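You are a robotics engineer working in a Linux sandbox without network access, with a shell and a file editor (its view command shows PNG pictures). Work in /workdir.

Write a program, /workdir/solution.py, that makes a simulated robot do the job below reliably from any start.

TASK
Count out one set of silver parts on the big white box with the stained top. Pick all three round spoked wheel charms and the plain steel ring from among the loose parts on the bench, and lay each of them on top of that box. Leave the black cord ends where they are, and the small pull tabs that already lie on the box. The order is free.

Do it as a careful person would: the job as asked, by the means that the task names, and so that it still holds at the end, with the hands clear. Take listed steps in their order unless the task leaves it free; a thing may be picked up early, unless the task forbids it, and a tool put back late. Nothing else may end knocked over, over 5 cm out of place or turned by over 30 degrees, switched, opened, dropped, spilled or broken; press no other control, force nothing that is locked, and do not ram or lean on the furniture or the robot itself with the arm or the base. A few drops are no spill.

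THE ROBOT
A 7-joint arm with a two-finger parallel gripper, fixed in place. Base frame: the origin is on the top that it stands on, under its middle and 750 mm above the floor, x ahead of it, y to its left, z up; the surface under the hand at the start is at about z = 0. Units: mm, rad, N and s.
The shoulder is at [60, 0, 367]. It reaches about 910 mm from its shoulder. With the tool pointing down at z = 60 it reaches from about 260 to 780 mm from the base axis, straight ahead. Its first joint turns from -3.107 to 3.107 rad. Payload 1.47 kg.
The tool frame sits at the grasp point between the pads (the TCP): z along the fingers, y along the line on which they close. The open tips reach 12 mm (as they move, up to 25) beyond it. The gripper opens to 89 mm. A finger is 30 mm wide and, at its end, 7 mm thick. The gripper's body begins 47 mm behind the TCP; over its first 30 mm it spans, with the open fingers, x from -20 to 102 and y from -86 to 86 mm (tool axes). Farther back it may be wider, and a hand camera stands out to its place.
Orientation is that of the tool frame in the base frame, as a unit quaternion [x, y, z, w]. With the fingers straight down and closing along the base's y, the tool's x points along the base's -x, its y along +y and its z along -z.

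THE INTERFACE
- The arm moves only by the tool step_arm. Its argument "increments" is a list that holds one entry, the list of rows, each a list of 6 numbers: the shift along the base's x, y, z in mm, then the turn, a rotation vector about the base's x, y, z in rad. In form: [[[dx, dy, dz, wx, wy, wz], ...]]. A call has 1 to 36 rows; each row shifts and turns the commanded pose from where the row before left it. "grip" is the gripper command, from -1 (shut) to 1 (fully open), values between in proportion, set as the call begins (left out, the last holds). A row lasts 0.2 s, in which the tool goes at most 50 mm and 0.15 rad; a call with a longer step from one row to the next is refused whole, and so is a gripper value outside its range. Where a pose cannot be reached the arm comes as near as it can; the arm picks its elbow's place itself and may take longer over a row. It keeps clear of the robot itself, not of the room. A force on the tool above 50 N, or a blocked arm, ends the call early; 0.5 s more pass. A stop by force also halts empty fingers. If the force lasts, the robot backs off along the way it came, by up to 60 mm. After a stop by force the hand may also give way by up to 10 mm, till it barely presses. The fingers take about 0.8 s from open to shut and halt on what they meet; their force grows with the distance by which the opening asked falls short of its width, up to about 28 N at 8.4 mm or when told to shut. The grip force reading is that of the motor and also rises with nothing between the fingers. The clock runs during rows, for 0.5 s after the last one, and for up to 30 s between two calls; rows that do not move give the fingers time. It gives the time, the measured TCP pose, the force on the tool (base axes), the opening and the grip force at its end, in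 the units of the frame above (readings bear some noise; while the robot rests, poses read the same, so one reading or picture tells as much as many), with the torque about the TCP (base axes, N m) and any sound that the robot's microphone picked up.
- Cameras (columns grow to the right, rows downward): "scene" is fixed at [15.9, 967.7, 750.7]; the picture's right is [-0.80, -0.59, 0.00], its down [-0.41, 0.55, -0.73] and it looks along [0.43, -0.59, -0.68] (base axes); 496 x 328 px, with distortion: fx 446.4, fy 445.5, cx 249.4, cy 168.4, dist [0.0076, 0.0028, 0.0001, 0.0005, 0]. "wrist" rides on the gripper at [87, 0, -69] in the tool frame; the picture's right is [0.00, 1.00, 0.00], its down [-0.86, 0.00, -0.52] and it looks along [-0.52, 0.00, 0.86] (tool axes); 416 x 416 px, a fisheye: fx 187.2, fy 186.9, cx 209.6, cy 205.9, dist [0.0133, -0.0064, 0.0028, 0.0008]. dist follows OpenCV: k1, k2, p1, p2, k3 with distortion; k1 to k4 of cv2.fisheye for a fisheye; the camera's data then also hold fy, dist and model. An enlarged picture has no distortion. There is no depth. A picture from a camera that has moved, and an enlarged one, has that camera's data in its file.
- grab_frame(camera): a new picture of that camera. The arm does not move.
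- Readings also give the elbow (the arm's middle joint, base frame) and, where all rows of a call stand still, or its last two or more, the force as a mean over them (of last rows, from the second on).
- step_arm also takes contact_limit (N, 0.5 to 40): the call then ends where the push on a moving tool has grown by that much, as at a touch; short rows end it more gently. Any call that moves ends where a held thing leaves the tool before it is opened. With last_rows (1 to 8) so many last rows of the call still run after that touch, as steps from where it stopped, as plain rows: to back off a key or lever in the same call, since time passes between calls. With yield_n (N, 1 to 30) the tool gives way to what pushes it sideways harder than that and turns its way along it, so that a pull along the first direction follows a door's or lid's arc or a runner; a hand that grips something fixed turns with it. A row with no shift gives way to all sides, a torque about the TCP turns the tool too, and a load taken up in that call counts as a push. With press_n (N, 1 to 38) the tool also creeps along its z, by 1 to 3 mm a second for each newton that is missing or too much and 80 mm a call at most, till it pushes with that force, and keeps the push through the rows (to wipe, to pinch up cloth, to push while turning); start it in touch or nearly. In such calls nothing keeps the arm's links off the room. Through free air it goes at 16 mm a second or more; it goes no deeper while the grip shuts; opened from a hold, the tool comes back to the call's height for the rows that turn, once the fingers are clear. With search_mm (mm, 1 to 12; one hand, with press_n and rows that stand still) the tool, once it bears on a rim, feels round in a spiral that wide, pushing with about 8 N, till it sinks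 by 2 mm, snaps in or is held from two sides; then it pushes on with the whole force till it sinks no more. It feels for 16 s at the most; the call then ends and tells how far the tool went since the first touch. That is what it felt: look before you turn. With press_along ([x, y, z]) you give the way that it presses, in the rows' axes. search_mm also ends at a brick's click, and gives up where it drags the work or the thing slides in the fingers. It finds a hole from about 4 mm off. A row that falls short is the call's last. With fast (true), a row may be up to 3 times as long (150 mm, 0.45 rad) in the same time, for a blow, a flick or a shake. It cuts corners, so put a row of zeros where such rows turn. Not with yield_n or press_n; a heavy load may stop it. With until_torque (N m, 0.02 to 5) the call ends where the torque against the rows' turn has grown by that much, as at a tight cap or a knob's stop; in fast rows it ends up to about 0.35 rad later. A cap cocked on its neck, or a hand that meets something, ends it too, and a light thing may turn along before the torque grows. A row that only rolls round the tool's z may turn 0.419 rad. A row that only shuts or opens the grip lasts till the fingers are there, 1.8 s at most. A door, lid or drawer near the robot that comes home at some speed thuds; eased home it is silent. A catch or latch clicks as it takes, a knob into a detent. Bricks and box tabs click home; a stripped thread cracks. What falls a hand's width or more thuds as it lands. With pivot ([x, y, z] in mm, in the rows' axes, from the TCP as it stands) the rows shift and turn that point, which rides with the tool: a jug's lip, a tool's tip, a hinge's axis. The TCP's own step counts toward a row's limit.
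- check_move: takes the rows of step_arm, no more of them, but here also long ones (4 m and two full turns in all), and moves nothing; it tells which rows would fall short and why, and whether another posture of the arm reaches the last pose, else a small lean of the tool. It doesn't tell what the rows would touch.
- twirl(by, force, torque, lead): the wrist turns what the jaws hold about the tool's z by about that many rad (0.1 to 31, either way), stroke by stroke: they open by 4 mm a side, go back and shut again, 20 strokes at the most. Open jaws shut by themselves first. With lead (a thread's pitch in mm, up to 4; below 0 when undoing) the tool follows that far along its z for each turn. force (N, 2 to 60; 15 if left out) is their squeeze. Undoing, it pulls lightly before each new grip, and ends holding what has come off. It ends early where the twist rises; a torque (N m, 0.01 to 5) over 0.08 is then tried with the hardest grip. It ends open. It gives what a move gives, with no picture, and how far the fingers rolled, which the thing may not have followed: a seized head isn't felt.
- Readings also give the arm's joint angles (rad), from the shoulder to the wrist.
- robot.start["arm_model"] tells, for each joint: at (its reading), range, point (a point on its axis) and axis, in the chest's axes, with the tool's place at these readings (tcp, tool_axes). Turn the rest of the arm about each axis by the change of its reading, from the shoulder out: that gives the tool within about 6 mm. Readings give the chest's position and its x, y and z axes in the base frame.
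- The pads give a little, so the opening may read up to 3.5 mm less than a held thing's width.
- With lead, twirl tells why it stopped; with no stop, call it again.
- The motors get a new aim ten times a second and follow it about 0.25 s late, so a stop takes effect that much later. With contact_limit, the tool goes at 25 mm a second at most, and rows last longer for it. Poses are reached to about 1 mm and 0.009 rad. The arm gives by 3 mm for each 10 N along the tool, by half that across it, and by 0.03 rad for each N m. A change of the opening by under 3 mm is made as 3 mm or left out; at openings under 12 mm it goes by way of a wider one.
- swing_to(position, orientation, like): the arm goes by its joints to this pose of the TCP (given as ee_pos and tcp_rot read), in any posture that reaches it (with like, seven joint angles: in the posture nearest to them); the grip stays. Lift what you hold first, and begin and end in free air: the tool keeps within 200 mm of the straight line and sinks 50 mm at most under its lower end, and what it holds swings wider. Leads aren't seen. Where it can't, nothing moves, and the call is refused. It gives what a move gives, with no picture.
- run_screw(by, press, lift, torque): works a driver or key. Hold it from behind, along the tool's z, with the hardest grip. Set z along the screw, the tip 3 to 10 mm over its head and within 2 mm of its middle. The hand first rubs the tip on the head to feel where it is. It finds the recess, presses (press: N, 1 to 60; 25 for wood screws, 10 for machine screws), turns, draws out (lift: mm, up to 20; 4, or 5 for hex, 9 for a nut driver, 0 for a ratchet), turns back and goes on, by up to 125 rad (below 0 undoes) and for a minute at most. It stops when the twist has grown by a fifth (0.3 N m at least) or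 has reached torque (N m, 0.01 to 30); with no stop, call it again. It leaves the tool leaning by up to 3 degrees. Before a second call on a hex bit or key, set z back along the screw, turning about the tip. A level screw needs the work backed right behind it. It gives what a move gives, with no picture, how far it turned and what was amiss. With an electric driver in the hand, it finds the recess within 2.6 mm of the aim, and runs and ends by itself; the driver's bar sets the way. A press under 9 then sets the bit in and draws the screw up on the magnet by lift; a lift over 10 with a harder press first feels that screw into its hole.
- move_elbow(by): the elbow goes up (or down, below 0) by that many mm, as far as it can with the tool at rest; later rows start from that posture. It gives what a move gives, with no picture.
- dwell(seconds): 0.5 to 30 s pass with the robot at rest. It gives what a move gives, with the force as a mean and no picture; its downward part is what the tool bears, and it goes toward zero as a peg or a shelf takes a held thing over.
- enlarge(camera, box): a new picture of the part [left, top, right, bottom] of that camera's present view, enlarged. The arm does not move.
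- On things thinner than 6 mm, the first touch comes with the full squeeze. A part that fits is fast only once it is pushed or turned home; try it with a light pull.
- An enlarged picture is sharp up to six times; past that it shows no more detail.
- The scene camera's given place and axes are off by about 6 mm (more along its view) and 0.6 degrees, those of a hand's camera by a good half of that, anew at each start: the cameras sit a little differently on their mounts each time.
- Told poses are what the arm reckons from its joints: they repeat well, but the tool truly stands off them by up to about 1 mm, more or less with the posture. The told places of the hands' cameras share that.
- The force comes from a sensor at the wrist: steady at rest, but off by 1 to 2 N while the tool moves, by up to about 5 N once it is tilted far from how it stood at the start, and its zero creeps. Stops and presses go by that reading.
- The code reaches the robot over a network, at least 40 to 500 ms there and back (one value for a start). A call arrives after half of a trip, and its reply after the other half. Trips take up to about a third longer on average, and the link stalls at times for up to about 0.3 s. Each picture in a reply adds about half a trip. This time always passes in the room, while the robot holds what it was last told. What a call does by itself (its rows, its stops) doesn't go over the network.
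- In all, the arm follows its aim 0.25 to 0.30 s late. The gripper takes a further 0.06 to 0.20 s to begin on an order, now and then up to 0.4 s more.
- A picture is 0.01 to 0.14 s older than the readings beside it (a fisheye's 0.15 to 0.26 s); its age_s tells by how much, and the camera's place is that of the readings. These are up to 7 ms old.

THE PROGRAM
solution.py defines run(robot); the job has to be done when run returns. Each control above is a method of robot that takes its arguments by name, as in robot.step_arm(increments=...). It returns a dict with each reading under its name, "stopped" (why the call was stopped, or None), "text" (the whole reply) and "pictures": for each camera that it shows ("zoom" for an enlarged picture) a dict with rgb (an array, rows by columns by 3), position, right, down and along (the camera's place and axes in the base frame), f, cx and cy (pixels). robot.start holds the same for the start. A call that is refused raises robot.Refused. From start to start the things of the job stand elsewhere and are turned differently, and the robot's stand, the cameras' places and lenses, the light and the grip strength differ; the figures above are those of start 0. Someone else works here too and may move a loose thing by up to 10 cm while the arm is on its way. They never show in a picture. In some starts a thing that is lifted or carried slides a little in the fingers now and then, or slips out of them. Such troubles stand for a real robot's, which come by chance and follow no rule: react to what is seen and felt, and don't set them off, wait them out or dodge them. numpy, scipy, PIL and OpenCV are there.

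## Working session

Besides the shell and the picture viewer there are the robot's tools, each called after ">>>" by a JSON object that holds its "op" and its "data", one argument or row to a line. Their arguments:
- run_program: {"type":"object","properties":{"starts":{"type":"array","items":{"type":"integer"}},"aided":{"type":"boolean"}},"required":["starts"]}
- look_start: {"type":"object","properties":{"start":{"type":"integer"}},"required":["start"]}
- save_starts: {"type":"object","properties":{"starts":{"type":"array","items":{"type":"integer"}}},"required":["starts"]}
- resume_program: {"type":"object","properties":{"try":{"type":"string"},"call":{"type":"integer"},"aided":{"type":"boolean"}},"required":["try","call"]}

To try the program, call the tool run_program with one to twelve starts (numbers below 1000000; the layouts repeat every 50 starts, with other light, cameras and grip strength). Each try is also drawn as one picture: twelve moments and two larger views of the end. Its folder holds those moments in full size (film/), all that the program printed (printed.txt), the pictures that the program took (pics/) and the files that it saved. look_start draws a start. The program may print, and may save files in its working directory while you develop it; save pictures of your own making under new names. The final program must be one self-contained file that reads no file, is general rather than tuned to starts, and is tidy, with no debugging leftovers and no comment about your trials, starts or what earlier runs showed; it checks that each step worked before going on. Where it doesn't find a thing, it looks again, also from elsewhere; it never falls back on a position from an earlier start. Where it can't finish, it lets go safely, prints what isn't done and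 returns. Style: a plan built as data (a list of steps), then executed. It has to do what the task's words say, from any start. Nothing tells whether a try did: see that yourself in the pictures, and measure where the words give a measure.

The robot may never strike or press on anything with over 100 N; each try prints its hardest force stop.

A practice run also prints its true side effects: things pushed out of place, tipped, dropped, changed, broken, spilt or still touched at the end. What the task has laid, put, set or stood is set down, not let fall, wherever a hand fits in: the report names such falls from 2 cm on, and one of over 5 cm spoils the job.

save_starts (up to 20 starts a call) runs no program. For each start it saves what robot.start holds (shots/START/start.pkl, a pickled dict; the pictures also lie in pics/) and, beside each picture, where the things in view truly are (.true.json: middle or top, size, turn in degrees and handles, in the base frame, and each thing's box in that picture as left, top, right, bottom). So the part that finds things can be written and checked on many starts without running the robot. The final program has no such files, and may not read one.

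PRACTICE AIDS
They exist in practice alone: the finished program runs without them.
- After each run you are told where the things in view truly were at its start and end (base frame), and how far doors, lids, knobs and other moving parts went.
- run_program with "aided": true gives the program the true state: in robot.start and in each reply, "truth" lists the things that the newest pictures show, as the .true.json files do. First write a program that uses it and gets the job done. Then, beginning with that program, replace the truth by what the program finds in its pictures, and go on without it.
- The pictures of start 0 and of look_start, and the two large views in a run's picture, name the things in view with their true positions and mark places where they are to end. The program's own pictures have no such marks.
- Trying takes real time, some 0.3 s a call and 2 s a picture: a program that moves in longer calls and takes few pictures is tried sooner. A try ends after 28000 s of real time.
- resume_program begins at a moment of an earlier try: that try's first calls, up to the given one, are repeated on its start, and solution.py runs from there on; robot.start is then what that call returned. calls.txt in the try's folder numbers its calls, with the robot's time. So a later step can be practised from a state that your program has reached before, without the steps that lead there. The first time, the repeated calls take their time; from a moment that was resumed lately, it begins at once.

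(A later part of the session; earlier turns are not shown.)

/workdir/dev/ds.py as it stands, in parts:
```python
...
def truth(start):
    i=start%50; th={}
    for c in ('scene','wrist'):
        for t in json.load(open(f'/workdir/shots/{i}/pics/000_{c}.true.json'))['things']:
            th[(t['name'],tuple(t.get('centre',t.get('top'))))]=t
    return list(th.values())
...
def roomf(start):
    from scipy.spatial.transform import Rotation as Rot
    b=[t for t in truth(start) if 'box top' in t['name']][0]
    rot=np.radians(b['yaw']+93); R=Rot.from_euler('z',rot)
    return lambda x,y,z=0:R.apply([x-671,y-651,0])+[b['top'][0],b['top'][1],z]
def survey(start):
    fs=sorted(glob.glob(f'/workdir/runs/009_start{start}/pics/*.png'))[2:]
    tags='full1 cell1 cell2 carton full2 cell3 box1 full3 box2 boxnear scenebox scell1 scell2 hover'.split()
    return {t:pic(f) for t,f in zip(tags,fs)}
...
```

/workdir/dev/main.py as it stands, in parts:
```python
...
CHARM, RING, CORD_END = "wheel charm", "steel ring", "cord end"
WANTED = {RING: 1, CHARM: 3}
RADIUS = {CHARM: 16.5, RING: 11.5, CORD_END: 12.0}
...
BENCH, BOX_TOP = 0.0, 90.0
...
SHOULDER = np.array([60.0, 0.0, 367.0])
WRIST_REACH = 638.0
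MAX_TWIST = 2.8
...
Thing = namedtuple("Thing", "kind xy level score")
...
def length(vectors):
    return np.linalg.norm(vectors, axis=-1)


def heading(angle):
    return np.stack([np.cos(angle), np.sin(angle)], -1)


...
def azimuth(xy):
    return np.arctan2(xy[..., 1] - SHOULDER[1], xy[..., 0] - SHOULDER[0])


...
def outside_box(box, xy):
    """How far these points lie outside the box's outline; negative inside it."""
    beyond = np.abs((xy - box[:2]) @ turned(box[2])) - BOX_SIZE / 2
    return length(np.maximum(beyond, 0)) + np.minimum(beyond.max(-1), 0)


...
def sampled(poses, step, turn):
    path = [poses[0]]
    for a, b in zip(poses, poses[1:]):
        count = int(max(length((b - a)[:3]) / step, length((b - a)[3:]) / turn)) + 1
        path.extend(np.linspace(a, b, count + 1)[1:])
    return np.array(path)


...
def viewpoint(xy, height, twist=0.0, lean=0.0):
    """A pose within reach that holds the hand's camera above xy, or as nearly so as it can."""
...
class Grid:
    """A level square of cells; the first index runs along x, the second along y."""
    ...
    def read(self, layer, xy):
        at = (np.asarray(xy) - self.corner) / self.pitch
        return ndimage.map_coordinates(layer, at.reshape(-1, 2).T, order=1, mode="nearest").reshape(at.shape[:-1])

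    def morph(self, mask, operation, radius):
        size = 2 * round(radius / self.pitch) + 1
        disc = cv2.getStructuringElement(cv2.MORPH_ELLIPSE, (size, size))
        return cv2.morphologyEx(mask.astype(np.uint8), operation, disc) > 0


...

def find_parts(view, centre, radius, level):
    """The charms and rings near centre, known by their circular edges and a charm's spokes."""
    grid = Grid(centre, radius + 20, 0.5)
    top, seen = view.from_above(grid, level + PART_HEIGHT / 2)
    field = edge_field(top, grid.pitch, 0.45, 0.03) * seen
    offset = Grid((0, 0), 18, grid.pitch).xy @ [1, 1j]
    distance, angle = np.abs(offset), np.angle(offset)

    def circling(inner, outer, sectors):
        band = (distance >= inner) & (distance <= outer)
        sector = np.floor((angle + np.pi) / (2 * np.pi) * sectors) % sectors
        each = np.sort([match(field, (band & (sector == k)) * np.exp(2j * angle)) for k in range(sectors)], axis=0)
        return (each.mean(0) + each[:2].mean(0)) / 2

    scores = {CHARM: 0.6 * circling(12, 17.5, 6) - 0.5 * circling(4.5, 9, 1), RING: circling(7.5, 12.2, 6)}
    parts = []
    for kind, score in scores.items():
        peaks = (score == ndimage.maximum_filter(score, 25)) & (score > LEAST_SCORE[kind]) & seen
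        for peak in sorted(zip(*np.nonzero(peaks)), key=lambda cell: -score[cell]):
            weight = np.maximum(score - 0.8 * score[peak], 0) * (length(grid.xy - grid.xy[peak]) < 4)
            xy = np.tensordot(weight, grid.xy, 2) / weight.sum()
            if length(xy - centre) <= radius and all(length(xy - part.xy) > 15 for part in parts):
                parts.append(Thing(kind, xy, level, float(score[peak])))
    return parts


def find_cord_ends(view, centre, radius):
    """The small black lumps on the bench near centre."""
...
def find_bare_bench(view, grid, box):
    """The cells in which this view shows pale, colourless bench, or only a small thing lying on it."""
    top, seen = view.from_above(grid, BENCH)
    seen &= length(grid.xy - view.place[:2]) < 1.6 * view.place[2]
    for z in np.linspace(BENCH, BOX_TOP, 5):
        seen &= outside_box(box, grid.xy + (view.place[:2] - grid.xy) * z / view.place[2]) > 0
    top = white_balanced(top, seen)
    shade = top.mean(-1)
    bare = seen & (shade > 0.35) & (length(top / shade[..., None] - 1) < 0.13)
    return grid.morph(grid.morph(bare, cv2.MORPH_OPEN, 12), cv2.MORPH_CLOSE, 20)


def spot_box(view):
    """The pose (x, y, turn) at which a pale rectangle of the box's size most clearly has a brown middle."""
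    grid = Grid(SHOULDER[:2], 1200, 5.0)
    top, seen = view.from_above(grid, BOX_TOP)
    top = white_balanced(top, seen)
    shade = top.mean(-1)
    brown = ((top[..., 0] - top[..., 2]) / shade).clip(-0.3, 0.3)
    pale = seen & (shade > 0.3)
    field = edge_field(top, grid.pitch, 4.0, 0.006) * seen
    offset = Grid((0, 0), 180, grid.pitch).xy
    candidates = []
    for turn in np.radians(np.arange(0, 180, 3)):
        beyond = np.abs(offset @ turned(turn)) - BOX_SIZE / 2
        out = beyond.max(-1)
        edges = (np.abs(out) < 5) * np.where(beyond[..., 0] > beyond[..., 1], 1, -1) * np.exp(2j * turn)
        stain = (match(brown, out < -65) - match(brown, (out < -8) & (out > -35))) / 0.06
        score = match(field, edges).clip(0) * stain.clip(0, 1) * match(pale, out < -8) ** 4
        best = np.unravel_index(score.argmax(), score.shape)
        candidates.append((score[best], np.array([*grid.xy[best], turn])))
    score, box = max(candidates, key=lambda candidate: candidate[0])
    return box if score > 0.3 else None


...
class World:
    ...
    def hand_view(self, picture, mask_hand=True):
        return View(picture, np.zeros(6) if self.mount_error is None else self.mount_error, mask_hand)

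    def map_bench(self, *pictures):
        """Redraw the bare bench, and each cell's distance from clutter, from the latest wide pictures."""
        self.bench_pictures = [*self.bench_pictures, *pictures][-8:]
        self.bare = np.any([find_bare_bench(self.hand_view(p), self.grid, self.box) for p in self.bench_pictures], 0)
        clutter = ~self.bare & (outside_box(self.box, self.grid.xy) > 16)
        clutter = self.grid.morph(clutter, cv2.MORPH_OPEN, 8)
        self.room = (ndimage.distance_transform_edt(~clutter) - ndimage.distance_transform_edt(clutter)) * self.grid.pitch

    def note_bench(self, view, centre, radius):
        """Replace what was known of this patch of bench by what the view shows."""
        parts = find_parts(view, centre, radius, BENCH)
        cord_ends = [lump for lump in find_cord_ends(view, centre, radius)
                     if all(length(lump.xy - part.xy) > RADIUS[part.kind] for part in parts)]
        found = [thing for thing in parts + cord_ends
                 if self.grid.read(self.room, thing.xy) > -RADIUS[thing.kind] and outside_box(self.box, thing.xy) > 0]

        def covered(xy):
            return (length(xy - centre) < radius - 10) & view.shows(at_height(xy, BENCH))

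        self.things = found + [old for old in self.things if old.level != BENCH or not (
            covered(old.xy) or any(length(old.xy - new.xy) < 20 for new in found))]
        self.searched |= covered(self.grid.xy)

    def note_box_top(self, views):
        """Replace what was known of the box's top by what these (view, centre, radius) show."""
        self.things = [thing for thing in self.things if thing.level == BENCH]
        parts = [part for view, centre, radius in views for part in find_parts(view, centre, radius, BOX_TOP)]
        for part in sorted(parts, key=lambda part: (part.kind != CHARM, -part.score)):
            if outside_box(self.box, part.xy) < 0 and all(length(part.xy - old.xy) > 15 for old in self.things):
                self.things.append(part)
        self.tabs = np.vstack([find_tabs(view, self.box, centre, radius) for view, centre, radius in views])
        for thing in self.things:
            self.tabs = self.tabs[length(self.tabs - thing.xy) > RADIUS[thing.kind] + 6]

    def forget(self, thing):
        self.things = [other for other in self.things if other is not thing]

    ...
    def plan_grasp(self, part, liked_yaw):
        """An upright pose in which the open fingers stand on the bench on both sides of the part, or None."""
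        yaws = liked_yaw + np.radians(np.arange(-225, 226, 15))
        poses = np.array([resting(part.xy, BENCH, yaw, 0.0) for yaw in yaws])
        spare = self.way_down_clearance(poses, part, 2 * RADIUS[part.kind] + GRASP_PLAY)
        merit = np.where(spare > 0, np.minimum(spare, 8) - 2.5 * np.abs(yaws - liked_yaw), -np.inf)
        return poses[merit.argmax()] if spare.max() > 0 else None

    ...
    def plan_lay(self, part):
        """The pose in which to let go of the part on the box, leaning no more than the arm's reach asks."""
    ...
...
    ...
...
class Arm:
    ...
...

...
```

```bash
        cost = 400 * poses[:, 4] + 20 * np.abs(poses[:, 3] - azimuth(poses)) + 0.5 * length(poses[:, :2] - part.xy)
        poses, gap = poses[cost.argsort()], 2 * RADIUS[part.kind] + RELEASE_PLAY
        for batch in np.array_split(poses, len(poses) // 200 + 1):
            batch = batch[self.clearance(batch, part, gap) > 1]
            batch = batch[self.way_down_clearance(batch, part._replace(level=BOX_TOP), gap) > 0]
            if len(batch):
                return batch[0]
        raise Setback("no free place on the box is within reach")

    def plan_carry(self, part, grasp, lay):
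        """Waypoints that keep the part low over the bench, climb close by the box, and end just over its top."""
        start, end = shifted(grasp, up=LIFT), shifted(lay, up=LIFT)
        radius = RADIUS[part.kind]

        def is_clear(route):
            return self.clearance(sampled(route, 12, 0.12), part, 2 * radius, radius).min() > 0

        def duration(route):
            return len(sampled(route, 45, 0.13)) + 0.1 * length(route[-2][:2] - end[:2])

        crests = [shifted(end, reach * way) for reach in (90, 110, 135, 165, 200) for way in around(24)]
        climbs = [[shifted(crest, up=BENCH - BOX_TOP), crest, end] for crest in crests
                  if outside_box(self.box, crest[:2]) > radius + 25 and self.grid.read(self.room, crest[:2]) > 60]
        climbs = [climb for climb in climbs if is_clear(climb)][:8]
        detours = (start[:2] + end[:2]) / 2 + Grid((0, 0), 300, 60.0).xy.reshape(-1, 2)
        detours = [[np.array([*xy, *like[2:]])] for xy in detours if self.grid.read(self.room, xy) > 60
                   for like in (start, shifted(end, up=BENCH - BOX_TOP))]
        routes = sorted(([start, *detour, *climb] for detour in [[], *detours] for climb in climbs), key=duration)
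        overhead = [start, backed(start, TRAVEL_HEIGHT), backed(end, TRAVEL_HEIGHT), end]
        return next(filter(is_clear, routes), overhead)

    def plan_slide(self, part):
        """Where to press on the part with the shut fingertips, and the shift that brings it to a better place."""
        if part.level == BOX_TOP:
            goals = sorted(self.free_spots(part), key=lambda xy: length(xy - part.xy))[::5]
        else:
            goals = (part.xy + reach * way for reach in (25, 45, 70, 100) for way in around(16))
        poses = np.array([resting(part.xy + side * (HALF_FINGER * np.cos(lean) + off) * heading(yaw),
                                  part.level + PART_HEIGHT, yaw, side * lean)
                          for yaw, lean, side, off in product(azimuth(part.xy) + np.radians(np.arange(-150, 151, 15)),
                                                              np.radians([0, 10, 20, 30]), (1, -1), (0, 6))])
        poses = poses[self.way_down_clearance(poses, part, 0.0) > 0]
        for goal in goals if len(poses) else ():
            shift = goal - part.xy
            if self.elbow_room(np.linspace(part.xy, goal, 12)[2:], part).min() < min(self.elbow_room(part.xy, part), 3):
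                continue
            if part.level == BENCH and not self.is_easy_to_grasp(part, goal):
                continue
            spare = np.min([self.clearance(shifted(poses, share * shift), part, 0.0) for share in np.linspace(0, 1, 6)], 0)
            spare = np.minimum(spare, self.way_down_clearance(shifted(poses, shift), part, 0.0))
            if spare.max() > 0:
                merit = np.minimum(spare, 10) - 10 * np.abs(poses[:, 4]) - 0.3 * length(poses[:, :2] - part.xy)
                return poses[np.where(spare > 0, merit, -np.inf).argmax()], shift
        raise Setback(f"the hand cannot get at a {part.kind}")

    def is_easy_to_grasp(self, part, xy):
        """Whether the part could be grasped at xy, and also if it stopped well short of it."""
        places = (xy, xy + 15 * (part.xy - xy) / length(part.xy - xy))
        poses = np.array([[resting(place, BENCH, azimuth(place) + twist, 0.0) for twist in np.radians(np.arange(-150, 151, 15))]
                          for place in places])
        return self.clearance(poses, part, 2 * RADIUS[part.kind] + GRASP_PLAY).max(1).min() > 3


# ---------------------------------------------------------------- the arm

class Arm:
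    def __init__(self, robot):
        self.robot, self.reading = robot, robot.start

    @property
    def rotation(self):
        return Rotation.from_quat(self.reading["tcp_rot"])

    @property
    def pose(self):
        axes = self.rotation.as_matrix()
        tips = self.reading["ee_pos"] + TIP * axes[:, 2]
        yaw = np.arctan2(axes[0, 1], -axes[1, 1])
        full_turns = round((azimuth(tips) - self.reading["joint angles"][6] - yaw) / (2 * np.pi))
        return np.array([*tips, yaw + 2 * np.pi * full_turns, np.arcsin(axes[2, 0])])

    def send(self, rows, **options):
        """Run the rows; returns why they were cut short, or None."""
        for first in range(0, len(rows), 36):
            self.reading = self.robot.step_arm(increments=[rows[first:first + 36].tolist()], **options)
            if self.reading["stopped"]:
                return self.reading["stopped"]
        return None

    def rows(self, poses, step):
        path = sampled([self.pose, *poses], step, 0.13)
        axes = tool_axes(path)
        axes[0] = self.rotation.as_matrix()
        turns = Rotation.from_matrix(axes[1:] @ axes[:-1].transpose(0, 2, 1)).as_rotvec()
        return np.hstack([np.diff(path[:, :3] - TIP * axes[..., 2], axis=0), turns])

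    def go(self, *poses, step=44):
        stopped = self.send(self.rows(poses, step))
        if stopped or length((self.pose - poses[-1])[:3]) > 6:
            raise Setback(stopped or "the hand did not get there")

    def rise(self):
        if self.pose[2] < TRAVEL_HEIGHT - 5:
            self.go(backed(self.pose, TRAVEL_HEIGHT))

    def travel(self, pose):
        """Go up, round the base, and down along the fingers to the pose."""
        self.rise()
        start, above = self.pose, backed(pose, TRAVEL_HEIGHT)
        arc = np.linspace(start, above, 5)
        arc[:, :2] = SHOULDER[:2] + (np.linspace(stretch(start), stretch(above), 5)[:, None]
                                     * heading(np.linspace(azimuth(start), azimuth(above), 5)))
        self.go(*arc[1:])
        if pose[2] < above[2]:
            self.go(pose, step=30)

    def touch(self, pose):
        """Come down gently on what should be felt at the pose's height."""
        stopped = self.send(self.rows([shifted(pose, up=-7)], 3), contact_limit=3)
        if not stopped or "as was asked" not in stopped or abs(self.pose[2] - pose[2]) > 5:
            raise Setback("the fingers did not touch down at the expected height")

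    def open(self, gap):
        self.send(np.zeros((1, 6)), grip=2 * gap / FULL_GAP - 1)

    def pinch(self):
        """Shut the fingers while they bear lightly on the bench, so that the pads get under a thin part's equator."""
        self.send(np.zeros((3, 6)), press_n=4)
        self.send(np.zeros((5, 6)), press_n=4, grip=-1)

    def drag(self, shift):
        count = int(length(shift) / 5) + 1
        rows = np.vstack([np.zeros((2, 6)), np.tile([*shift / count, 0, 0, 0, 0], (count, 1))])
        self.send(rows, press_n=3, press_along=[0, 0, -1])

    def holds(self, kind):
        return abs(self.reading["finger_gap"] - 2 * RADIUS[kind]) < 4

    def settle(self):
        self.reading = self.robot.dwell(seconds=0.5)

    def picture(self, camera):
        return self.robot.grab_frame(camera=camera)["pictures"][camera]

    def close_up(self, xy, level):
        """An enlarged picture from the hand's camera that takes in these points."""
        start = self.robot.start
        back = Rotation.from_quat(start["tcp_rot"]) * self.rotation.inv()
        camera = start["pictures"]["wrist"]
        uv = View(camera).pixels(back.apply(at_height(xy, level) - self.reading["ee_pos"]) + start["ee_pos"])
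        size = np.array(camera["rgb"].shape[1::-1])
        box = [*uv.min(0).clip(0, size - 40), *uv.max(0).clip(40, size)]
        return self.robot.enlarge(camera="wrist", box=[int(edge) for edge in box])["pictures"]["zoom"]


# ---------------------------------------------------------------- the job

class Job:
    def __init__(self, robot):
        self.arm, self.world = Arm(robot), World()
        self.world.bench_pictures.append(robot.start["pictures"]["wrist"])
        self.focus = None          # where the search for a missing part begins
        self.search_twist = 0.0
        self.failures = []         # places of parts at which something went wrong
        self.way_back = None       # while a part is held: its kind and the pose it was taken in

    def look_from(self, pose):
        self.arm.travel(pose)
        self.arm.settle()

    def look_at_bench(self, centre, radius, pose):
        self.look_from(pose)
        self.world.map_bench(self.arm.picture("wrist"))
        view = self.world.hand_view(self.arm.close_up(centre + (radius + 15) * around(16), BENCH))
        self.world.note_bench(view, centre, radius)

    def look_at_box(self, guess):
        """Measure the box and what lies on it from above; returns whether the box is there."""
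        arm, world = self.arm, self.world
        self.look_from(viewpoint(guess[:2] - 90 * heading(azimuth(guess)), SURVEY_HEIGHT, lean=0.3))
        corners = np.array(list(product((-1, 1), repeat=2)))
        box = fit_box(world.hand_view(arm.close_up(box_points(guess, 1.25 * corners), BOX_TOP)), guess)
        if box is None:
            return False
        world.box = box
        halves = [box_points(box, corners * [0.6, 1.05] + [end, 0]) for end in (-0.5, 0.5)]
        world.note_box_top([(world.hand_view(arm.close_up(half, BOX_TOP)), half.mean(0), 145) for half in halves])
        world.map_bench()
        return True

    def find_box(self):
        """Spot the box in the scene picture and confirm it from above, moving the arm aside if it is not seen."""
        for swing in (0.0, -0.6, 1.2):
            if swing:
                self.look_from(viewpoint(SHOULDER[:2] + 400 * heading(azimuth(self.arm.pose) + swing), SURVEY_HEIGHT))
            for view in (View(self.arm.picture("scene")), None):
                guess = spot_box(view or self.world.hand_view(self.arm.picture("wrist")))
                if guess is not None and self.look_at_box(guess):
                    return
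        raise Setback("the box is not to be seen")

    def check_box(self):
        if not self.look_at_box(self.world.box):
            self.find_box()

    def search(self):
        """Look over one more patch of bench; when none is left, begin again with the camera on the other side."""
        world = self.world
        centre = world.next_patch(world.box[:2] if self.focus is None else self.focus)
        if centre is None:
            world.searched[:] = False
            self.search_twist = 2.0 if self.search_twist <= 0 else -2.0
            self.check_box()
        else:
            self.look_at_bench(centre, 145, viewpoint(centre, SURVEY_HEIGHT, self.search_twist))

    def miss(self, xy, reason):
        """Have the search begin anew around the place where a part went missing."""
        self.focus = xy
        self.world.searched[:] = False
        return Setback(reason)

    def calibrate(self):
        """Find how the hand's camera sits on its mount by looking at one part from four sides."""
        world = self.world
        parts = [thing for thing in world.things if thing.kind in WANTED]
        if not parts:
            return self.search()
        part = min(parts, key=lambda part: abs(stretch(part.xy) - 500) - 300 * part.score)
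        sightings, z = [], part.level + PART_HEIGHT / 2
        for twist in (-2.3, -0.8, 0.8, 2.3):
            self.look_from(viewpoint(part.xy + 60 * heading(azimuth(part.xy) + twist), TRAVEL_HEIGHT, twist))
            view = View(self.arm.close_up(part.xy + 60 * around(8), part.level))
            sightings += [(view.picture, view.local(at_height(seen.xy, z)), z)
                          for seen in find_parts(view, part.xy, 20, part.level)[:1]]
        if len(sightings) < 3:
            world.forget(part)
            raise self.miss(part.xy, f"a {part.kind} is no longer where it was")
        error, spread = fit_mount(sightings)
        if spread > 2.5:
            raise Setback("the sightings disagree")
        world.mount_error = error
        self.check_box()

    def advance(self, kind):
        """Do the next thing that brings one more part of this kind onto the box."""
        world = self.world
        parts = [thing for thing in world.things if thing.kind == kind and not world.is_laid(thing)]
        if not parts:
            return self.search()
        part = min(parts, key=lambda part: sum(length(part.xy - xy) < 20 for xy in self.failures)
                   + length(part.xy - world.box[:2]) / 2000 - part.score / 2)
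        self.failures.append(part.xy)
        if part.level == BOX_TOP:
            self.slide(part)
            return self.check_box()
        part = self.inspect(part)
        lay = world.plan_lay(part)
        grasp = world.plan_grasp(part, lay[3])
        if grasp is None:
            return self.slide(part)
        self.transfer(part, grasp, lay)

    def inspect(self, part):
        """The part as it shows from close above, with its surroundings noted afresh."""
        world = self.world
        self.look_at_bench(part.xy, 110, viewpoint(world.open_side(part.xy), TRAVEL_HEIGHT))
        for seen in world.things:
            if seen.kind == part.kind and seen.level == BENCH and length(seen.xy - part.xy) < 30:
                return seen
        raise self.miss(part.xy, f"a {part.kind} is no longer where it was")

    def slide(self, part):
        """Draw the part to a better place with the shut fingertips."""
        arm, world = self.arm, self.world
        press, shift = world.plan_slide(part)
        arm.open(0.0)
        arm.travel(backed(press, press[2] + NEAR))
        arm.go(shifted(press, up=8))
        arm.touch(press)
        arm.drag(shift)
        arm.go(shifted(arm.pose, up=8))
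        arm.rise()
        arm.open(FULL_GAP)
        world.forget(part)
        world.things.append(part._replace(xy=part.xy + 0.85 * shift))

    def transfer(self, part, grasp, lay):
        """Pick the part up, carry it over and set it down, then see what lies on the box."""
        arm, world = self.arm, self.world
        route = world.plan_carry(part, grasp, lay)
        arm.open(2 * RADIUS[part.kind] + GRASP_PLAY)
        self.look_from(shifted(grasp, up=NEAR))
        view = world.hand_view(arm.close_up(part.xy + 35 * around(8), BENCH), mask_hand=False)
        world.forget(part)
        seen = [seen for seen in find_parts(view, part.xy, 8, BENCH) if seen.kind == part.kind]
        if not seen:
            raise self.miss(part.xy, f"the {part.kind} is not between the fingers")
        grasp = shifted(grasp, seen[0].xy - part.xy)
        arm.go(shifted(grasp, up=12))
        arm.touch(grasp)
        arm.pinch()
        if not arm.holds(part.kind):
            arm.open(2 * RADIUS[part.kind] + GRASP_PLAY)
            raise self.miss(part.xy, f"the fingers missed the {part.kind}")
        self.way_back = part.kind, grasp
        arm.go(*route)
        self.set_down(part.kind, lay)
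        self.focus = lay[:2]
        world.searched[:] = False
        self.check_box()

    def set_down(self, kind, pose):
        self.arm.touch(pose)
        self.arm.open(2 * RADIUS[kind] + RELEASE_PLAY)
        self.way_back = None
        self.arm.go(backed(self.arm.pose, pose[2] + NEAR), step=10)
        self.arm.rise()
        self.arm.open(FULL_GAP)

    def recover(self):
        """Put a part that is still held back where it was taken, and get the empty hand clear."""
        arm = self.arm
        arm.settle()
        carried, self.way_back = self.way_back, None
        if carried:
            kind, grasp = carried
            self.miss(grasp[:2] if arm.holds(kind) else arm.pose[:2], "")
            if arm.holds(kind):
                arm.travel(shifted(grasp, up=LIFT))
                self.set_down(kind, grasp)
        arm.rise()
        arm.open(FULL_GAP)
        if carried:
            self.check_box()

    def withdraw(self):
        self.arm.travel(viewpoint(SHOULDER[:2] + 450 * heading(azimuth(self.arm.pose)), SURVEY_HEIGHT))

    def is_clear(self):
        return self.arm.pose[2] > TRAVEL_HEIGHT and stretch(self.arm.pose) < 400


def make_plan(job):
    world = job.world

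    def laying(name, kind, count):
        return Step(name, partial(job.advance, kind), partial(world.has_laid, kind, count), 24)

    return [
        Step("find the stained box", job.find_box, lambda: world.box is not None, 2, vital=True),
        Step("find the parts", job.search, world.has_found_all, 8),
        Step("calibrate the hand's camera", job.calibrate, lambda: world.mount_error is not None, 4),
        *(laying(f"lay {kind} {n + 1} of {count} on the box", kind, n + 1)
          for kind, count in WANTED.items() for n in range(count)),
        *(laying(f"count {count} {kind} on the box", kind, count) for kind, count in WANTED.items()),
        Step("take the hand away", job.withdraw, job.is_clear, 2),
    ]


def execute(step, job, errors):
    """Act until the step's check passes or its tries are used up; returns whether it is done."""
    for _ in range(step.tries):
        if step.done():
            break
        for act in (step.act, job.recover, job.recover):
            try:
                act()
                break
            except errors as setback:
                print(f"{step.name}: {setback}")
    return step.done()


def run(robot):
    job = Job(robot)
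    for step in make_plan(job):
        if not execute(step, job, (Setback, robot.Refused)):
            print("Not done:", step.name)
            if step.vital:
                break
    for kind, count in WANTED.items():
        laid = sum(job.world.has_laid(kind, n + 1) for n in range(count))
        print(f"{kind}: {laid} of {count} on the box" + ("" if laid == count else " - the job is not done"))
E
cat > t9.py <<'E'
from main import *; from ds import *
import time,main
cols=[]
for s in STARTS:
    S=survey(s); room=roomf(s); t0=time.time()
    sc=pic(f'/workdir/runs/009_start{s}/pics/000_scene.png')
    g=spot_box(View(sc)); t1=time.time()
    W=World(); W.box=fit_box(W.hand_view(S['box2']),g)
    tb=[t for t in truth(s) if 'box top' in t['name']][0]
    print(s,np.round(g[:2]-tb['top'][:2]),None if W.box is None else np.round(W.box[:2]-tb['top'][:2],1),round(t1-t0,1),round(time.time()-t1,1))
    W.box=np.array([*tb['top'][:2],np.radians(tb['yaw'])])
    t0=time.time()
    W.map_bench(pic(f'/workdir/runs/009_start{s}/pics/000_wrist.png'),S['full1'],S['full2']); print('map',time.time()-t0)
    for tag,c in (('cell1',(370,310)),('cell3',(370,550))): W.note_bench(W.hand_view(S[tag]),room(*c)[:2],145)
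    W.note_box_top([(W.hand_view(S['boxnear']),room(620,590)[:2],145)])
    print([(t.kind[:2],np.round(t.xy).tolist(),round(t.score,2)) for t in W.things],len(W.tabs))
    G=Grid(room(450,450)[:2],400,2.0); top,seen=W.hand_view(S['full2']).from_above(G,0)
    im=(np.clip(top[...,::-1],0,255)*seen[...,None]).astype(np.uint8).copy()
    r=W.grid.read(W.room,G.xy); im[r<0]=im[r<0]*0.6+np.array([0,0,100])
    im[np.abs(outside_box(W.box,G.xy))<1.5]=(255,0,0)
    px=lambda xy:tuple(int(v) for v in ((xy-G.corner)/2)[::-1])
    for t in W.things: cv2.circle(im,px(t.xy),int(RADIUS[t.kind]/2),(0,255,0))
    for t in W.tabs: cv2.circle(im,px(t),1,(0,255,255))
    cols.append(im)
cv2.imwrite('m1.png',np.vstack([np.hstack(cols[:4]),np.hstack(cols[4:])]))
E
python3 t9.py
```

```text
1 [ -1. -12.] [-4.5 -4.6] 5.4 0.2
map 0.813697099685669
[('wh', [309.0, 628.0], 0.87), ('st', [320.0, 541.0], 0.8), ('co', [381.0, 526.0], 1.0), ('wh', [338.0, 297.0], 0.85), ('wh', [454.0, 318.0], 0.77), ('co', [272.0, 398.0], 1.0)] 157
2 [ 7. -5.] [ 1.5 -2.7] 4.5 0.1
map 0.6783676147460938
[('wh', [455.0, 507.0], 0.87), ('wh', [444.0, 582.0], 0.86), ('st', [554.0, 546.0], 0.83), ('co', [430.0, 456.0], 1.0), ('wh', [275.0, 210.0], 0.72), ('co', [262.0, 443.0], 1.0)] 4
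7 [-6. -1.] [ 1.2 -2.6] 4.8 0.2
map 0.720097541809082
[('wh', [305.0, 542.0], 0.8), ('st', [441.0, 574.0], 0.63), ('st', [382.0, 527.0], 0.46), ('wh', [408.0, 357.0], 0.76), ('wh', [398.0, 272.0], 0.7), ('co', [271.0, 401.0], 1.0)] 160
9 [4. 4.] None 5.5 0.2
map 0.7373161315917969
[('wh', [439.0, 544.0], 0.79), ('co', [375.0, 529.0], 1.0), ('wh', [419.0, 312.0], 0.74), ('wh', [395.0, 236.0], 0.73), ('st', [331.0, 281.0], 0.77), ('co', [273.0, 393.0], 1.0)] 168
13 [-3.  5.] [1.1 0.5] 4.9 0.2
map 0.7197451591491699
[('wh', [440.0, 515.0], 0.87), ('wh', [373.0, 442.0], 0.8), ('wh', [378.0, 386.0], 0.7), ('co', [432.0, 459.0], 1.0), ('st', [311.0, 240.0], 0.54), ('co', [260.0, 445.0], 1.0)] 11
19 [-16.  -1.] [-2.3 10.8] 5.0 0.1
map 0.6493971347808838
[('wh', [290.0, 559.0], 0.88), ('co', [372.0, 533.0], 1.0), ('wh', [367.0, 218.0], 0.77), ('wh', [408.0, 222.0], 0.75), ('st', [434.0, 382.0], 0.71), ('co', [261.0, 395.0], 1.0)] 191
53 [ 4. -1.] [-1.8  5.1] 4.5 0.1
map 0.5924243927001953
[('wh', [361.0, 641.0], 0.81), ('wh', [334.0, 479.0], 0.8), ('co', [376.0, 531.0], 1.0), ('wh', [429.0, 244.0], 0.74), ('st', [447.0, 379.0], 0.66), ('co', [266.0, 397.0], 1.0)] 183
55 [ 7. 10.] [-4.2 -2.6] 4.5 0.1
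map 0.6371045112609863
[('wh', [555.0, 500.0], 0.82), ('wh', [357.0, 434.0], 0.8), ('co', [429.0, 455.0], 1.0), ('wh', [233.0, 344.0], 0.88), ('st', [315.0, 402.0], 0.84), ('co', [263.0, 443.0], 1.0)] 4
```

View /workdir/dev/m1.png

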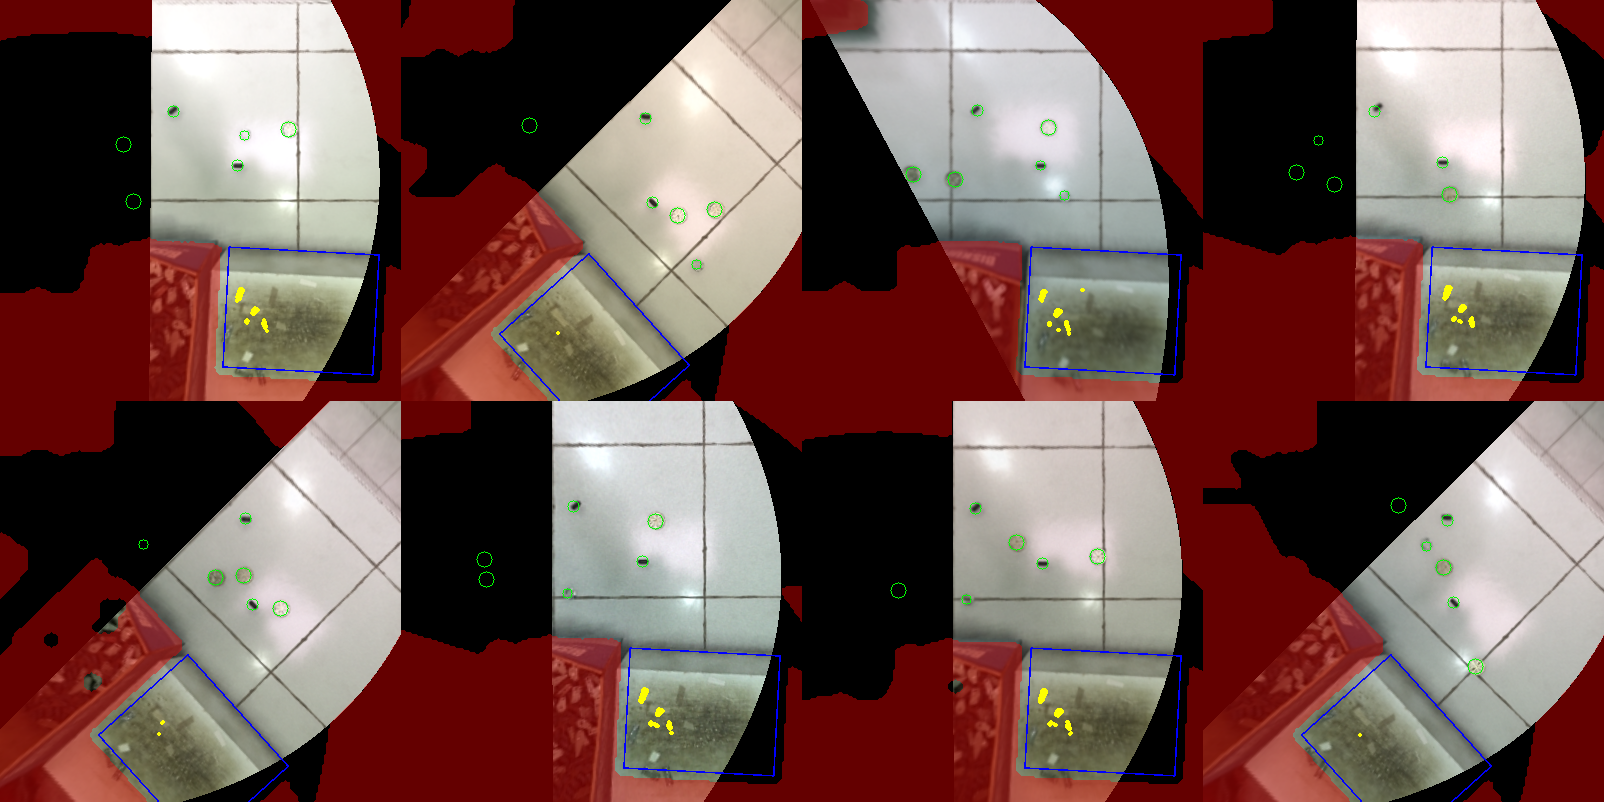

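```bash
cd /workdir/dev; python3 - <<'E'
s=open('main.py').read()
s=s.replace('''        parts = find_parts(view, centre, radius, BENCH)
        cord_ends = [lump for lump in find_cord_ends(view, centre, radius)
                     if all(length(lump.xy - part.xy) > RADIUS[part.kind] for part in parts)]
        found = [thing for thing in parts + cord_ends
                 if self.grid.read(self.room, thing.xy) > -RADIUS[thing.kind] and outside_box(self.box, thing.xy) > 0]
''','''        found = [thing for thing in distinct(find_parts(view, centre, radius, BENCH) + find_cord_ends(view, centre, radius))
                 if self.grid.read(self.room, thing.xy) > -RADIUS[thing.kind] and outside_box(self.box, thing.xy) > 0]
''')
s=s.replace('''        for peak in sorted(zip(*np.nonzero(peaks)), key=lambda cell: -score[cell]):
''','''        for peak in zip(*np.nonzero(peaks)):
''')
s=s.replace('''            if length(xy - centre) <= radius and all(length(xy - part.xy) > 15 for part in parts):
                parts.append(Thing(kind, xy, level, float(score[peak])))
    return parts
''','''            parts.append(Thing(kind, xy, level, float(score[peak])))
    return [part for part in distinct(parts) if length(part.xy - centre) <= radius]
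''')
s=s.replace('''def find_parts(view''','''def distinct(things):
    """One finding for each place: a charm's rim or a cord end's outline can also pass for a ring."""
    kept = []
    for thing in sorted(things, key=lambda thing: ((CHARM, CORD_END, RING).index(thing.kind), -thing.score)):
        if all(length(thing.xy - other.xy) > 15 for other in kept):
            kept.append(thing)
    return kept


def find_parts(view''')
s=s.replace('''        for part in sorted(parts, key=lambda part: (part.kind != CHARM, -part.score)):
            if outside_box(self.box, part.xy) < 0 and all(length(part.xy - old.xy) > 15 for old in self.things):
                self.things.append(part)
''','''        self.things += [part for part in distinct(parts) if outside_box(self.box, part.xy) < 0]
''')
s=s.replace('''    return grid.morph(grid.morph(bare, cv2.MORPH_OPEN, 12), cv2.MORPH_CLOSE, 20)
''','''    bare = grid.morph(grid.morph(bare, cv2.MORPH_OPEN, 12), cv2.MORPH_CLOSE, 20)
    return grid.morph(bare, cv2.MORPH_OPEN, 32)
''')
s=s.replace("grid = Grid(SHOULDER[:2], 1200, 5.0)","grid = Grid(SHOULDER[:2], 1100, 6.0)")
open('main.py','w').write(s)
E
cat > t10.py <<'E'
from main import *; from ds import *
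import time,main
np.set_printoptions(precision=2,suppress=True,linewidth=150)
for s in [1,2,53]:
    S=survey(s); room=roomf(s)
    W=World(); tb=[t for t in truth(s) if 'box top' in t['name']][0]
    W.box=np.array([*tb['top'][:2],np.radians(tb['yaw'])])
    W.map_bench(pic(f'/workdir/runs/009_start{s}/pics/000_wrist.png'),S['full1'],S['full2'])
    for tag,c in (('cell1',(370,310)),('cell3',(370,550))): W.note_bench(W.hand_view(S[tag]),room(*c)[:2],145)
    W.note_box_top([(W.hand_view(S['boxnear'],False),room(620,590)[:2],145)])
    print('start',s,'view',viewpoint(W.box[:2]-90*heading(azimuth(W.box)),250,lean=.3))
    for p in sorted([t for t in W.things if t.kind in WANTED],key=lambda t:t.kind):
        t0=time.time(); lay=W.plan_lay(p); t1=time.time(); g=W.plan_grasp(p,lay[3]); t2=time.time()
        print(p.kind,p.xy,'lay',lay[:2],np.degrees(lay[3:]),'edge',round(outside_box(W.box,lay[:2])),'grasp',None if g is None else np.degrees(g[3]).round(),round(t1-t0,1),round(t2-t1,1))
        if g is None:
            pr,sh=W.plan_slide(p); print('   slide',pr[:3],np.degrees(pr[3:]),sh,round(time.time()-t2,1))
            W.forget(p); p=p._replace(xy=p.xy+.85*sh); W.things.append(p); g=W.plan_grasp(p,lay[3]); t2=time.time()
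        r=W.plan_carry(p,g,lay); print('   route',[tuple(np.round(q[:3]).astype(int).tolist()) for q in r],len(sampled(r,44,.13)),round(time.time()-t2,1))
        W.forget(p); W.things.append(p._replace(xy=lay[:2],level=BOX_TOP))
E
python3 t10.py
```

```text
start 1 view [549.97 522.85 250.     0.82   0.3 ]
steel ring [320.39 540.53] lay [581.67 571.57] [62.61 15.  ] edge -35 grasp 63.0 0.6 0.0
   route [(320, 541, 16), (331, 556, 16), (475, 600, 20), (475, 600, 110), (582, 572, 110)] 12 0.3
wheel charm [308.93 628.1 ] lay [588.49 606.26] [48.92 21.  ] edge -40 grasp 49.0 0.5 0.0
   route [(309, 628, 16), (482, 635, 21), (482, 635, 111), (588, 606, 111)] 11 0.3
wheel charm [338.43 297.05] lay [626.34 564.22] [74.89 24.  ] edge -60 grasp 75.0 0.5 0.0
   route [(338, 297, 16), (461, 564, 22), (461, 564, 112), (626, 564, 112)] 15 0.2
wheel charm [453.71 318.07] lay [638.42 603.64] [46.22 33.  ] edge -90 grasp None 0.6 0.0
   slide [438.89 315.74   4.  ] [188.93   0.  ] [-23.1    9.57] 0.6
   route [(434, 326, 16), (416, 345, 16), (479, 646, 24), (479, 646, 114), (638, 604, 114)] 22 0.2
start 2 view [565.5  259.23 250.     0.47   0.3 ]
steel ring [554.34 545.9 ] lay [651.26 389.78] [33.39  0.  ] edge -35 grasp None 0.7 0.0
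   slide [557.31 559.68   9.13] [-102.16  -20.  ] [-31.82 -31.82] 0.7
   route [(527, 519, 16), (556, 485, 16), (556, 485, 106), (651, 390, 106)] 10 0.2
wheel charm [455.   507.15] lay [606.3  342.58] [32.09  0.  ] edge -40 grasp 32.0 0.6 0.0
   route [(455, 507, 16), (511, 438, 16), (511, 438, 106), (606, 343, 106)] 11 0.2
wheel charm [444.26 581.65] lay [648.67 340.36] [30.04  0.  ] edge -70 grasp 30.0 0.5 0.0
   route [(444, 582, 16), (566, 483, 16), (566, 483, 106), (649, 340, 106)] 12 0.1
wheel charm [274.92 210.41] lay [636.04 302.07] [42.67  0.  ] edge -60 grasp 88.0 0.5 0.0
   route [(275, 210, 16), (495, 443, 16), (495, 443, 106), (636, 302, 106)] 17 0.1
start 53 view [549.87 521.94 250.     0.82   0.3 ]
steel ring [447.49 379.39] lay [580.88 555.59] [76.85 15.  ] edge -35 grasp 167.0 0.6 0.0
   route [(447, 379, 16), (394, 347, 16), (464, 623, 20), (464, 623, 110), (581, 556, 110)] 23 0.4
wheel charm [361.37 640.66] lay [587.71 590.28] [48.2 18. ] edge -40 grasp None 0.6 0.0
   slide [369.93 628.35   4.  ] [-55.19   0.  ] [-25.   0.] 0.8
   route [(340, 641, 16), (481, 619, 21), (481, 619, 111), (588, 590, 111)] 11 0.3
wheel charm [333.84 479.2 ] lay [628.18 598.17] [46.47 27.  ] edge -80 grasp 46.0 0.5 0.0
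   route [(334, 479, 16), (361, 419, 16), (469, 555, 23), (469, 555, 113), (628, 598, 113)] 14 0.3
wheel charm [428.62 243.95] lay [590.06 635.21] [50.16 30.  ] edge -40 grasp 65.0 0.5 0.0
   route [(429, 244, 16), (389, 260, 16), (484, 607, 24), (484, 607, 114), (590, 635, 114)] 17 0.3
```

```bash
cd /workdir/dev; sed -i 's/WRIST_REACH = 638.0/WRIST_REACH = 642.0/' main.py; cat > footer.py <<'E'


# ---- practice logging
import time as _time, pickle as _pickle, traceback as _tb
np.set_printoptions(precision=2, suppress=True, linewidth=170)
_log = []
_state = {"truth": {}, "n": 0, "clock": 0, "last": []}
def _L(*a):
    _log.append(f"[{_state['n']} t={_state['clock']:.1f}] " + " ".join(str(x) for x in a))
class _Robot:
    def __init__(s, r): s.r = r; s.start = r.start; s.Refused = r.Refused; s.note(r.start)
    def note(s, rep):
        _state["clock"] = rep.get("clock", _state["clock"])
        for t in rep.get("truth", []) or []:
            if "box top" in t["name"]: _state["box"] = t
        if rep.get("truth"): _state["last"] = rep["truth"]
        if "heard" in rep.get("text", ""): _L("HEARD", [l for l in rep["text"].splitlines() if "heard" in l])
    def __getattr__(s, k):
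        def f(**kw):
            rep = getattr(s.r, k)(**kw); _state["n"] += 1; s.note(rep); return rep
        return f
def _err(xy, name):
    c = [np.array(t["centre"][:2]) - xy for t in _state["last"] if t["name"] == name and "centre" in t]
    return min(c, key=length).round(1) if c else None
def _wrap(cls, name, fmt):
    old = getattr(cls, name) if isinstance(cls, type) else cls[name]
    def new(*a, **k):
        r = old(*a, **k); fmt(r, *a, **k); return r
    if isinstance(cls, type): setattr(cls, name, new)
    else: cls[name] = new
def _things(w, level):
    return [(t.kind[:2], t.xy.round(0).tolist(), round(t.score, 2), str(_err(t.xy, t.kind))) for t in w.things if t.level == level]
_wrap(Arm, "send", lambda r, a, rows, **k: (k or r) and _L("send", len(rows), k, "->", a.pose, "gap", a.reading["finger_gap"], "F", a.reading["force"], r))
_wrap(World, "note_bench", lambda r, w, v, c, rad: _L("bench", c, rad, _things(w, BENCH)))
_wrap(World, "note_box_top", lambda r, w, v: _L("box", w.box, (w.box[:2] - _state["box"]["top"][:2]) if "box" in _state else "", _things(w, BOX_TOP), "tabs", len(w.tabs)))
_wrap(World, "plan_lay", lambda r, w, p: _L("lay", r))
_wrap(World, "plan_grasp", lambda r, w, p, y: _L("grasp", p.kind, r))
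_wrap(World, "plan_slide", lambda r, w, p: _L("SLIDE", r))
_wrap(World, "plan_carry", lambda r, w, *a: _L("route", [q.round(1).tolist() for q in r]))
_wrap(globals(), "fit_mount", lambda r, s: _L("mount", r[0][:3], np.degrees(r[0][3:]), round(r[1], 2), len(s)))
_wrap(globals(), "fit_box", lambda r, v, g: r is None and _L("BOX FIT FAILED", g))
_wrap(globals(), "find_parts", lambda r, v, c, rad, l: rad < 30 and _L("near", [(t.kind[:2], (t.xy - c).round(1).tolist(), round(t.score, 2), str(_err(t.xy, t.kind))) for t in r]))
_print = print
def print(*a):
    _L("PRINT", *a); _print(f"[{_state['n']}]", *a)
_run = run
def run(robot):
    try:
        _run(_Robot(robot))
    except Exception:
        _L(_tb.format_exc()); _print(_tb.format_exc()[-900:])
    _print("calls", _state["n"], "clock", _state["clock"], "slides", sum("SLIDE" in l for l in _log))
    open("log.txt", "w").write("\n".join(_log) + "\n")
E
cat > mk.sh <<'E'
cat /workdir/dev/main.py /workdir/dev/footer.py > /workdir/solution.py
E
sh mk.sh; cd ..; python3 -c "import solution"
```

```text
(no output)
```

>>> {"op": "run_program", "data": {
  "starts": [1,2],
  "aided": true
}}

```text
start 1: the program ran to its end; ended at 316 s after 162 calls; force stops 0; side effects: none; picture: runs/010_start1/film.png
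truly, at the start (base frame, mm): wheel charm middle [336.0, 299.0, 2.0], turned -132.0 degrees; white counting box top top [671.0, 652.0, 90.0], turned -93.0 degrees; wheel charm middle [307.0, 633.0, 2.0], turned 21.0 degrees; wheel charm middle [452.0, 320.0, 2.0], turned -85.0 degrees; steel ring middle [318.0, 544.0, 2.0], turned 110.0 degrees; zip pull tab middle [593.0, 331.0, 16.0], turned 10.0 degrees; zip pull tab middle [609.0, 276.0, 16.0], turned -115.0 degrees; long zip puller middle [604.0, 348.0, 18.0], turned 25.0 degrees; teardrop zip puller middle [611.0, 314.0, 12.0], turned 80.0 degrees; zip pull tab middle [618.0, 285.0, 15.0], turned 164.0 degrees; long zip puller middle [608.0, 363.0, 14.0], turned -62.0 degrees; cord end middle [614.0, 255.0, 9.0], turned 20.0 degrees; zip pull tab middle [628.0, 334.0, 15.0], turned -33.0 degrees; zip pull tab middle [630.0, 312.0, 10.0], turned -1.0 degrees; open parts carton middle [677.0, 367.0, 72.0], turned -90.0 degrees; zip pull tab middle [624.0, 382.0, 14.0], turned -48.0 degrees
truly, at the end (base frame, mm): wheel charm middle [646.0, 585.0, 92.0], turned -134.0 degrees; white counting box top top [671.0, 652.0, 90.0], turned -93.0 degrees; wheel charm middle [589.0, 628.0, 92.0], turned 18.0 degrees; wheel charm middle [631.0, 637.0, 92.0], turned -168.0 degrees; steel ring middle [579.0, 554.0, 92.0], turned 110.0 degrees; cord end middle [270.0, 400.0, 5.0], turned -50.0 degrees; long zip puller middle [560.0, 342.0, 17.0], turned 2.0 degrees; zip pull tab middle [556.0, 382.0, 11.0], turned -162.0 degrees; zip pull tab middle [585.0, 266.0, 14.0], turned 9.0 degrees; zip pull tab middle [582.0, 317.0, 15.0], turned -137.0 degrees; zip pull tab middle [574.0, 365.0, 16.0], turned -25.0 degrees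; cord end middle [380.0, 530.0, 5.0], turned -90.0 degrees; cord end middle [589.0, 315.0, 9.0], turned -49.0 degrees; cord end middle [593.0, 250.0, 9.0], turned 12.0 degrees; zip pull tab middle [593.0, 331.0, 16.0], turned 10.0 degrees; cord end middle [585.0, 334.0, 9.0], turned 36.0 degrees
[162] steel ring: 1 of 1 on the box
[162] wheel charm: 3 of 3 on the box
calls 162 clock 316.1 slides 2

start 2: the program ran to its end; ended at 271 s after 157 calls; force stops 0; side effects: none; picture: runs/010_start2/film.png
truly, at the start (base frame, mm): wheel charm middle [274.0, 214.0, 2.0], turned -38.0 degrees; white counting box top top [723.0, 340.0, 90.0], turned -138.0 degrees; wheel charm middle [445.0, 584.0, 2.0], turned -76.0 degrees; wheel charm middle [456.0, 510.0, 2.0], turned -159.0 degrees; steel ring middle [555.0, 548.0, 2.0], turned -34.0 degrees; cord end middle [262.0, 446.0, 5.0], turned -95.0 degrees; long zip puller middle [425.0, 199.0, 17.0], turned -43.0 degrees; zip pull tab middle [451.0, 230.0, 11.0], turned 153.0 degrees; zip pull tab middle [389.0, 128.0, 14.0], turned -36.0 degrees; zip pull tab middle [452.0, 206.0, 16.0], turned -70.0 degrees; zip pull tab middle [441.0, 168.0, 16.0], turned -35.0 degrees; teardrop zip puller middle [463.0, 207.0, 14.0], turned 167.0 degrees; zip pull tab middle [414.0, 118.0, 16.0], turned -160.0 degrees; long zip puller middle [461.0, 173.0, 18.0], turned -20.0 degrees; zip pull tab middle [488.0, 222.0, 16.0], turned 125.0 degrees; teardrop zip puller middle [442.0, 144.0, 12.0], turned 35.0 degrees
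truly, at the end (base frame, mm): wheel charm middle [591.0, 325.0, 92.0], turned -98.0 degrees; white counting box top top [723.0, 340.0, 90.0], turned -138.0 degrees; wheel charm middle [627.0, 351.0, 92.0], turned -77.0 degrees; wheel charm middle [675.0, 340.0, 92.0], turned -158.0 degrees; steel ring middle [646.0, 381.0, 92.0], turned -26.0 degrees; zip pull tab middle [423.0, 166.0, 15.0], turned 178.0 degrees; zip pull tab middle [389.0, 128.0, 14.0], turned -36.0 degrees; long zip puller middle [425.0, 199.0, 17.0], turned -43.0 degrees; zip pull tab middle [414.0, 118.0, 16.0], turned -160.0 degrees; zip pull tab middle [414.0, 199.0, 14.0], turned 19.0 degrees; zip pull tab middle [441.0, 168.0, 16.0], turned -35.0 degrees; cord end middle [385.0, 166.0, 9.0], turned 7.0 degrees; cord end middle [384.0, 179.0, 9.0], turned -16.0 degrees; cord end middle [393.0, 154.0, 9.0], turned -9.0 degrees; open parts carton middle [526.0, 135.0, 72.0], turned -135.0 degrees; cord end middle [408.0, 162.0, 9.0], turned -21.0 degrees
[157] steel ring: 1 of 1 on the box
[157] wheel charm: 3 of 3 on the box
calls 157 clock 270.7 slides 1
```

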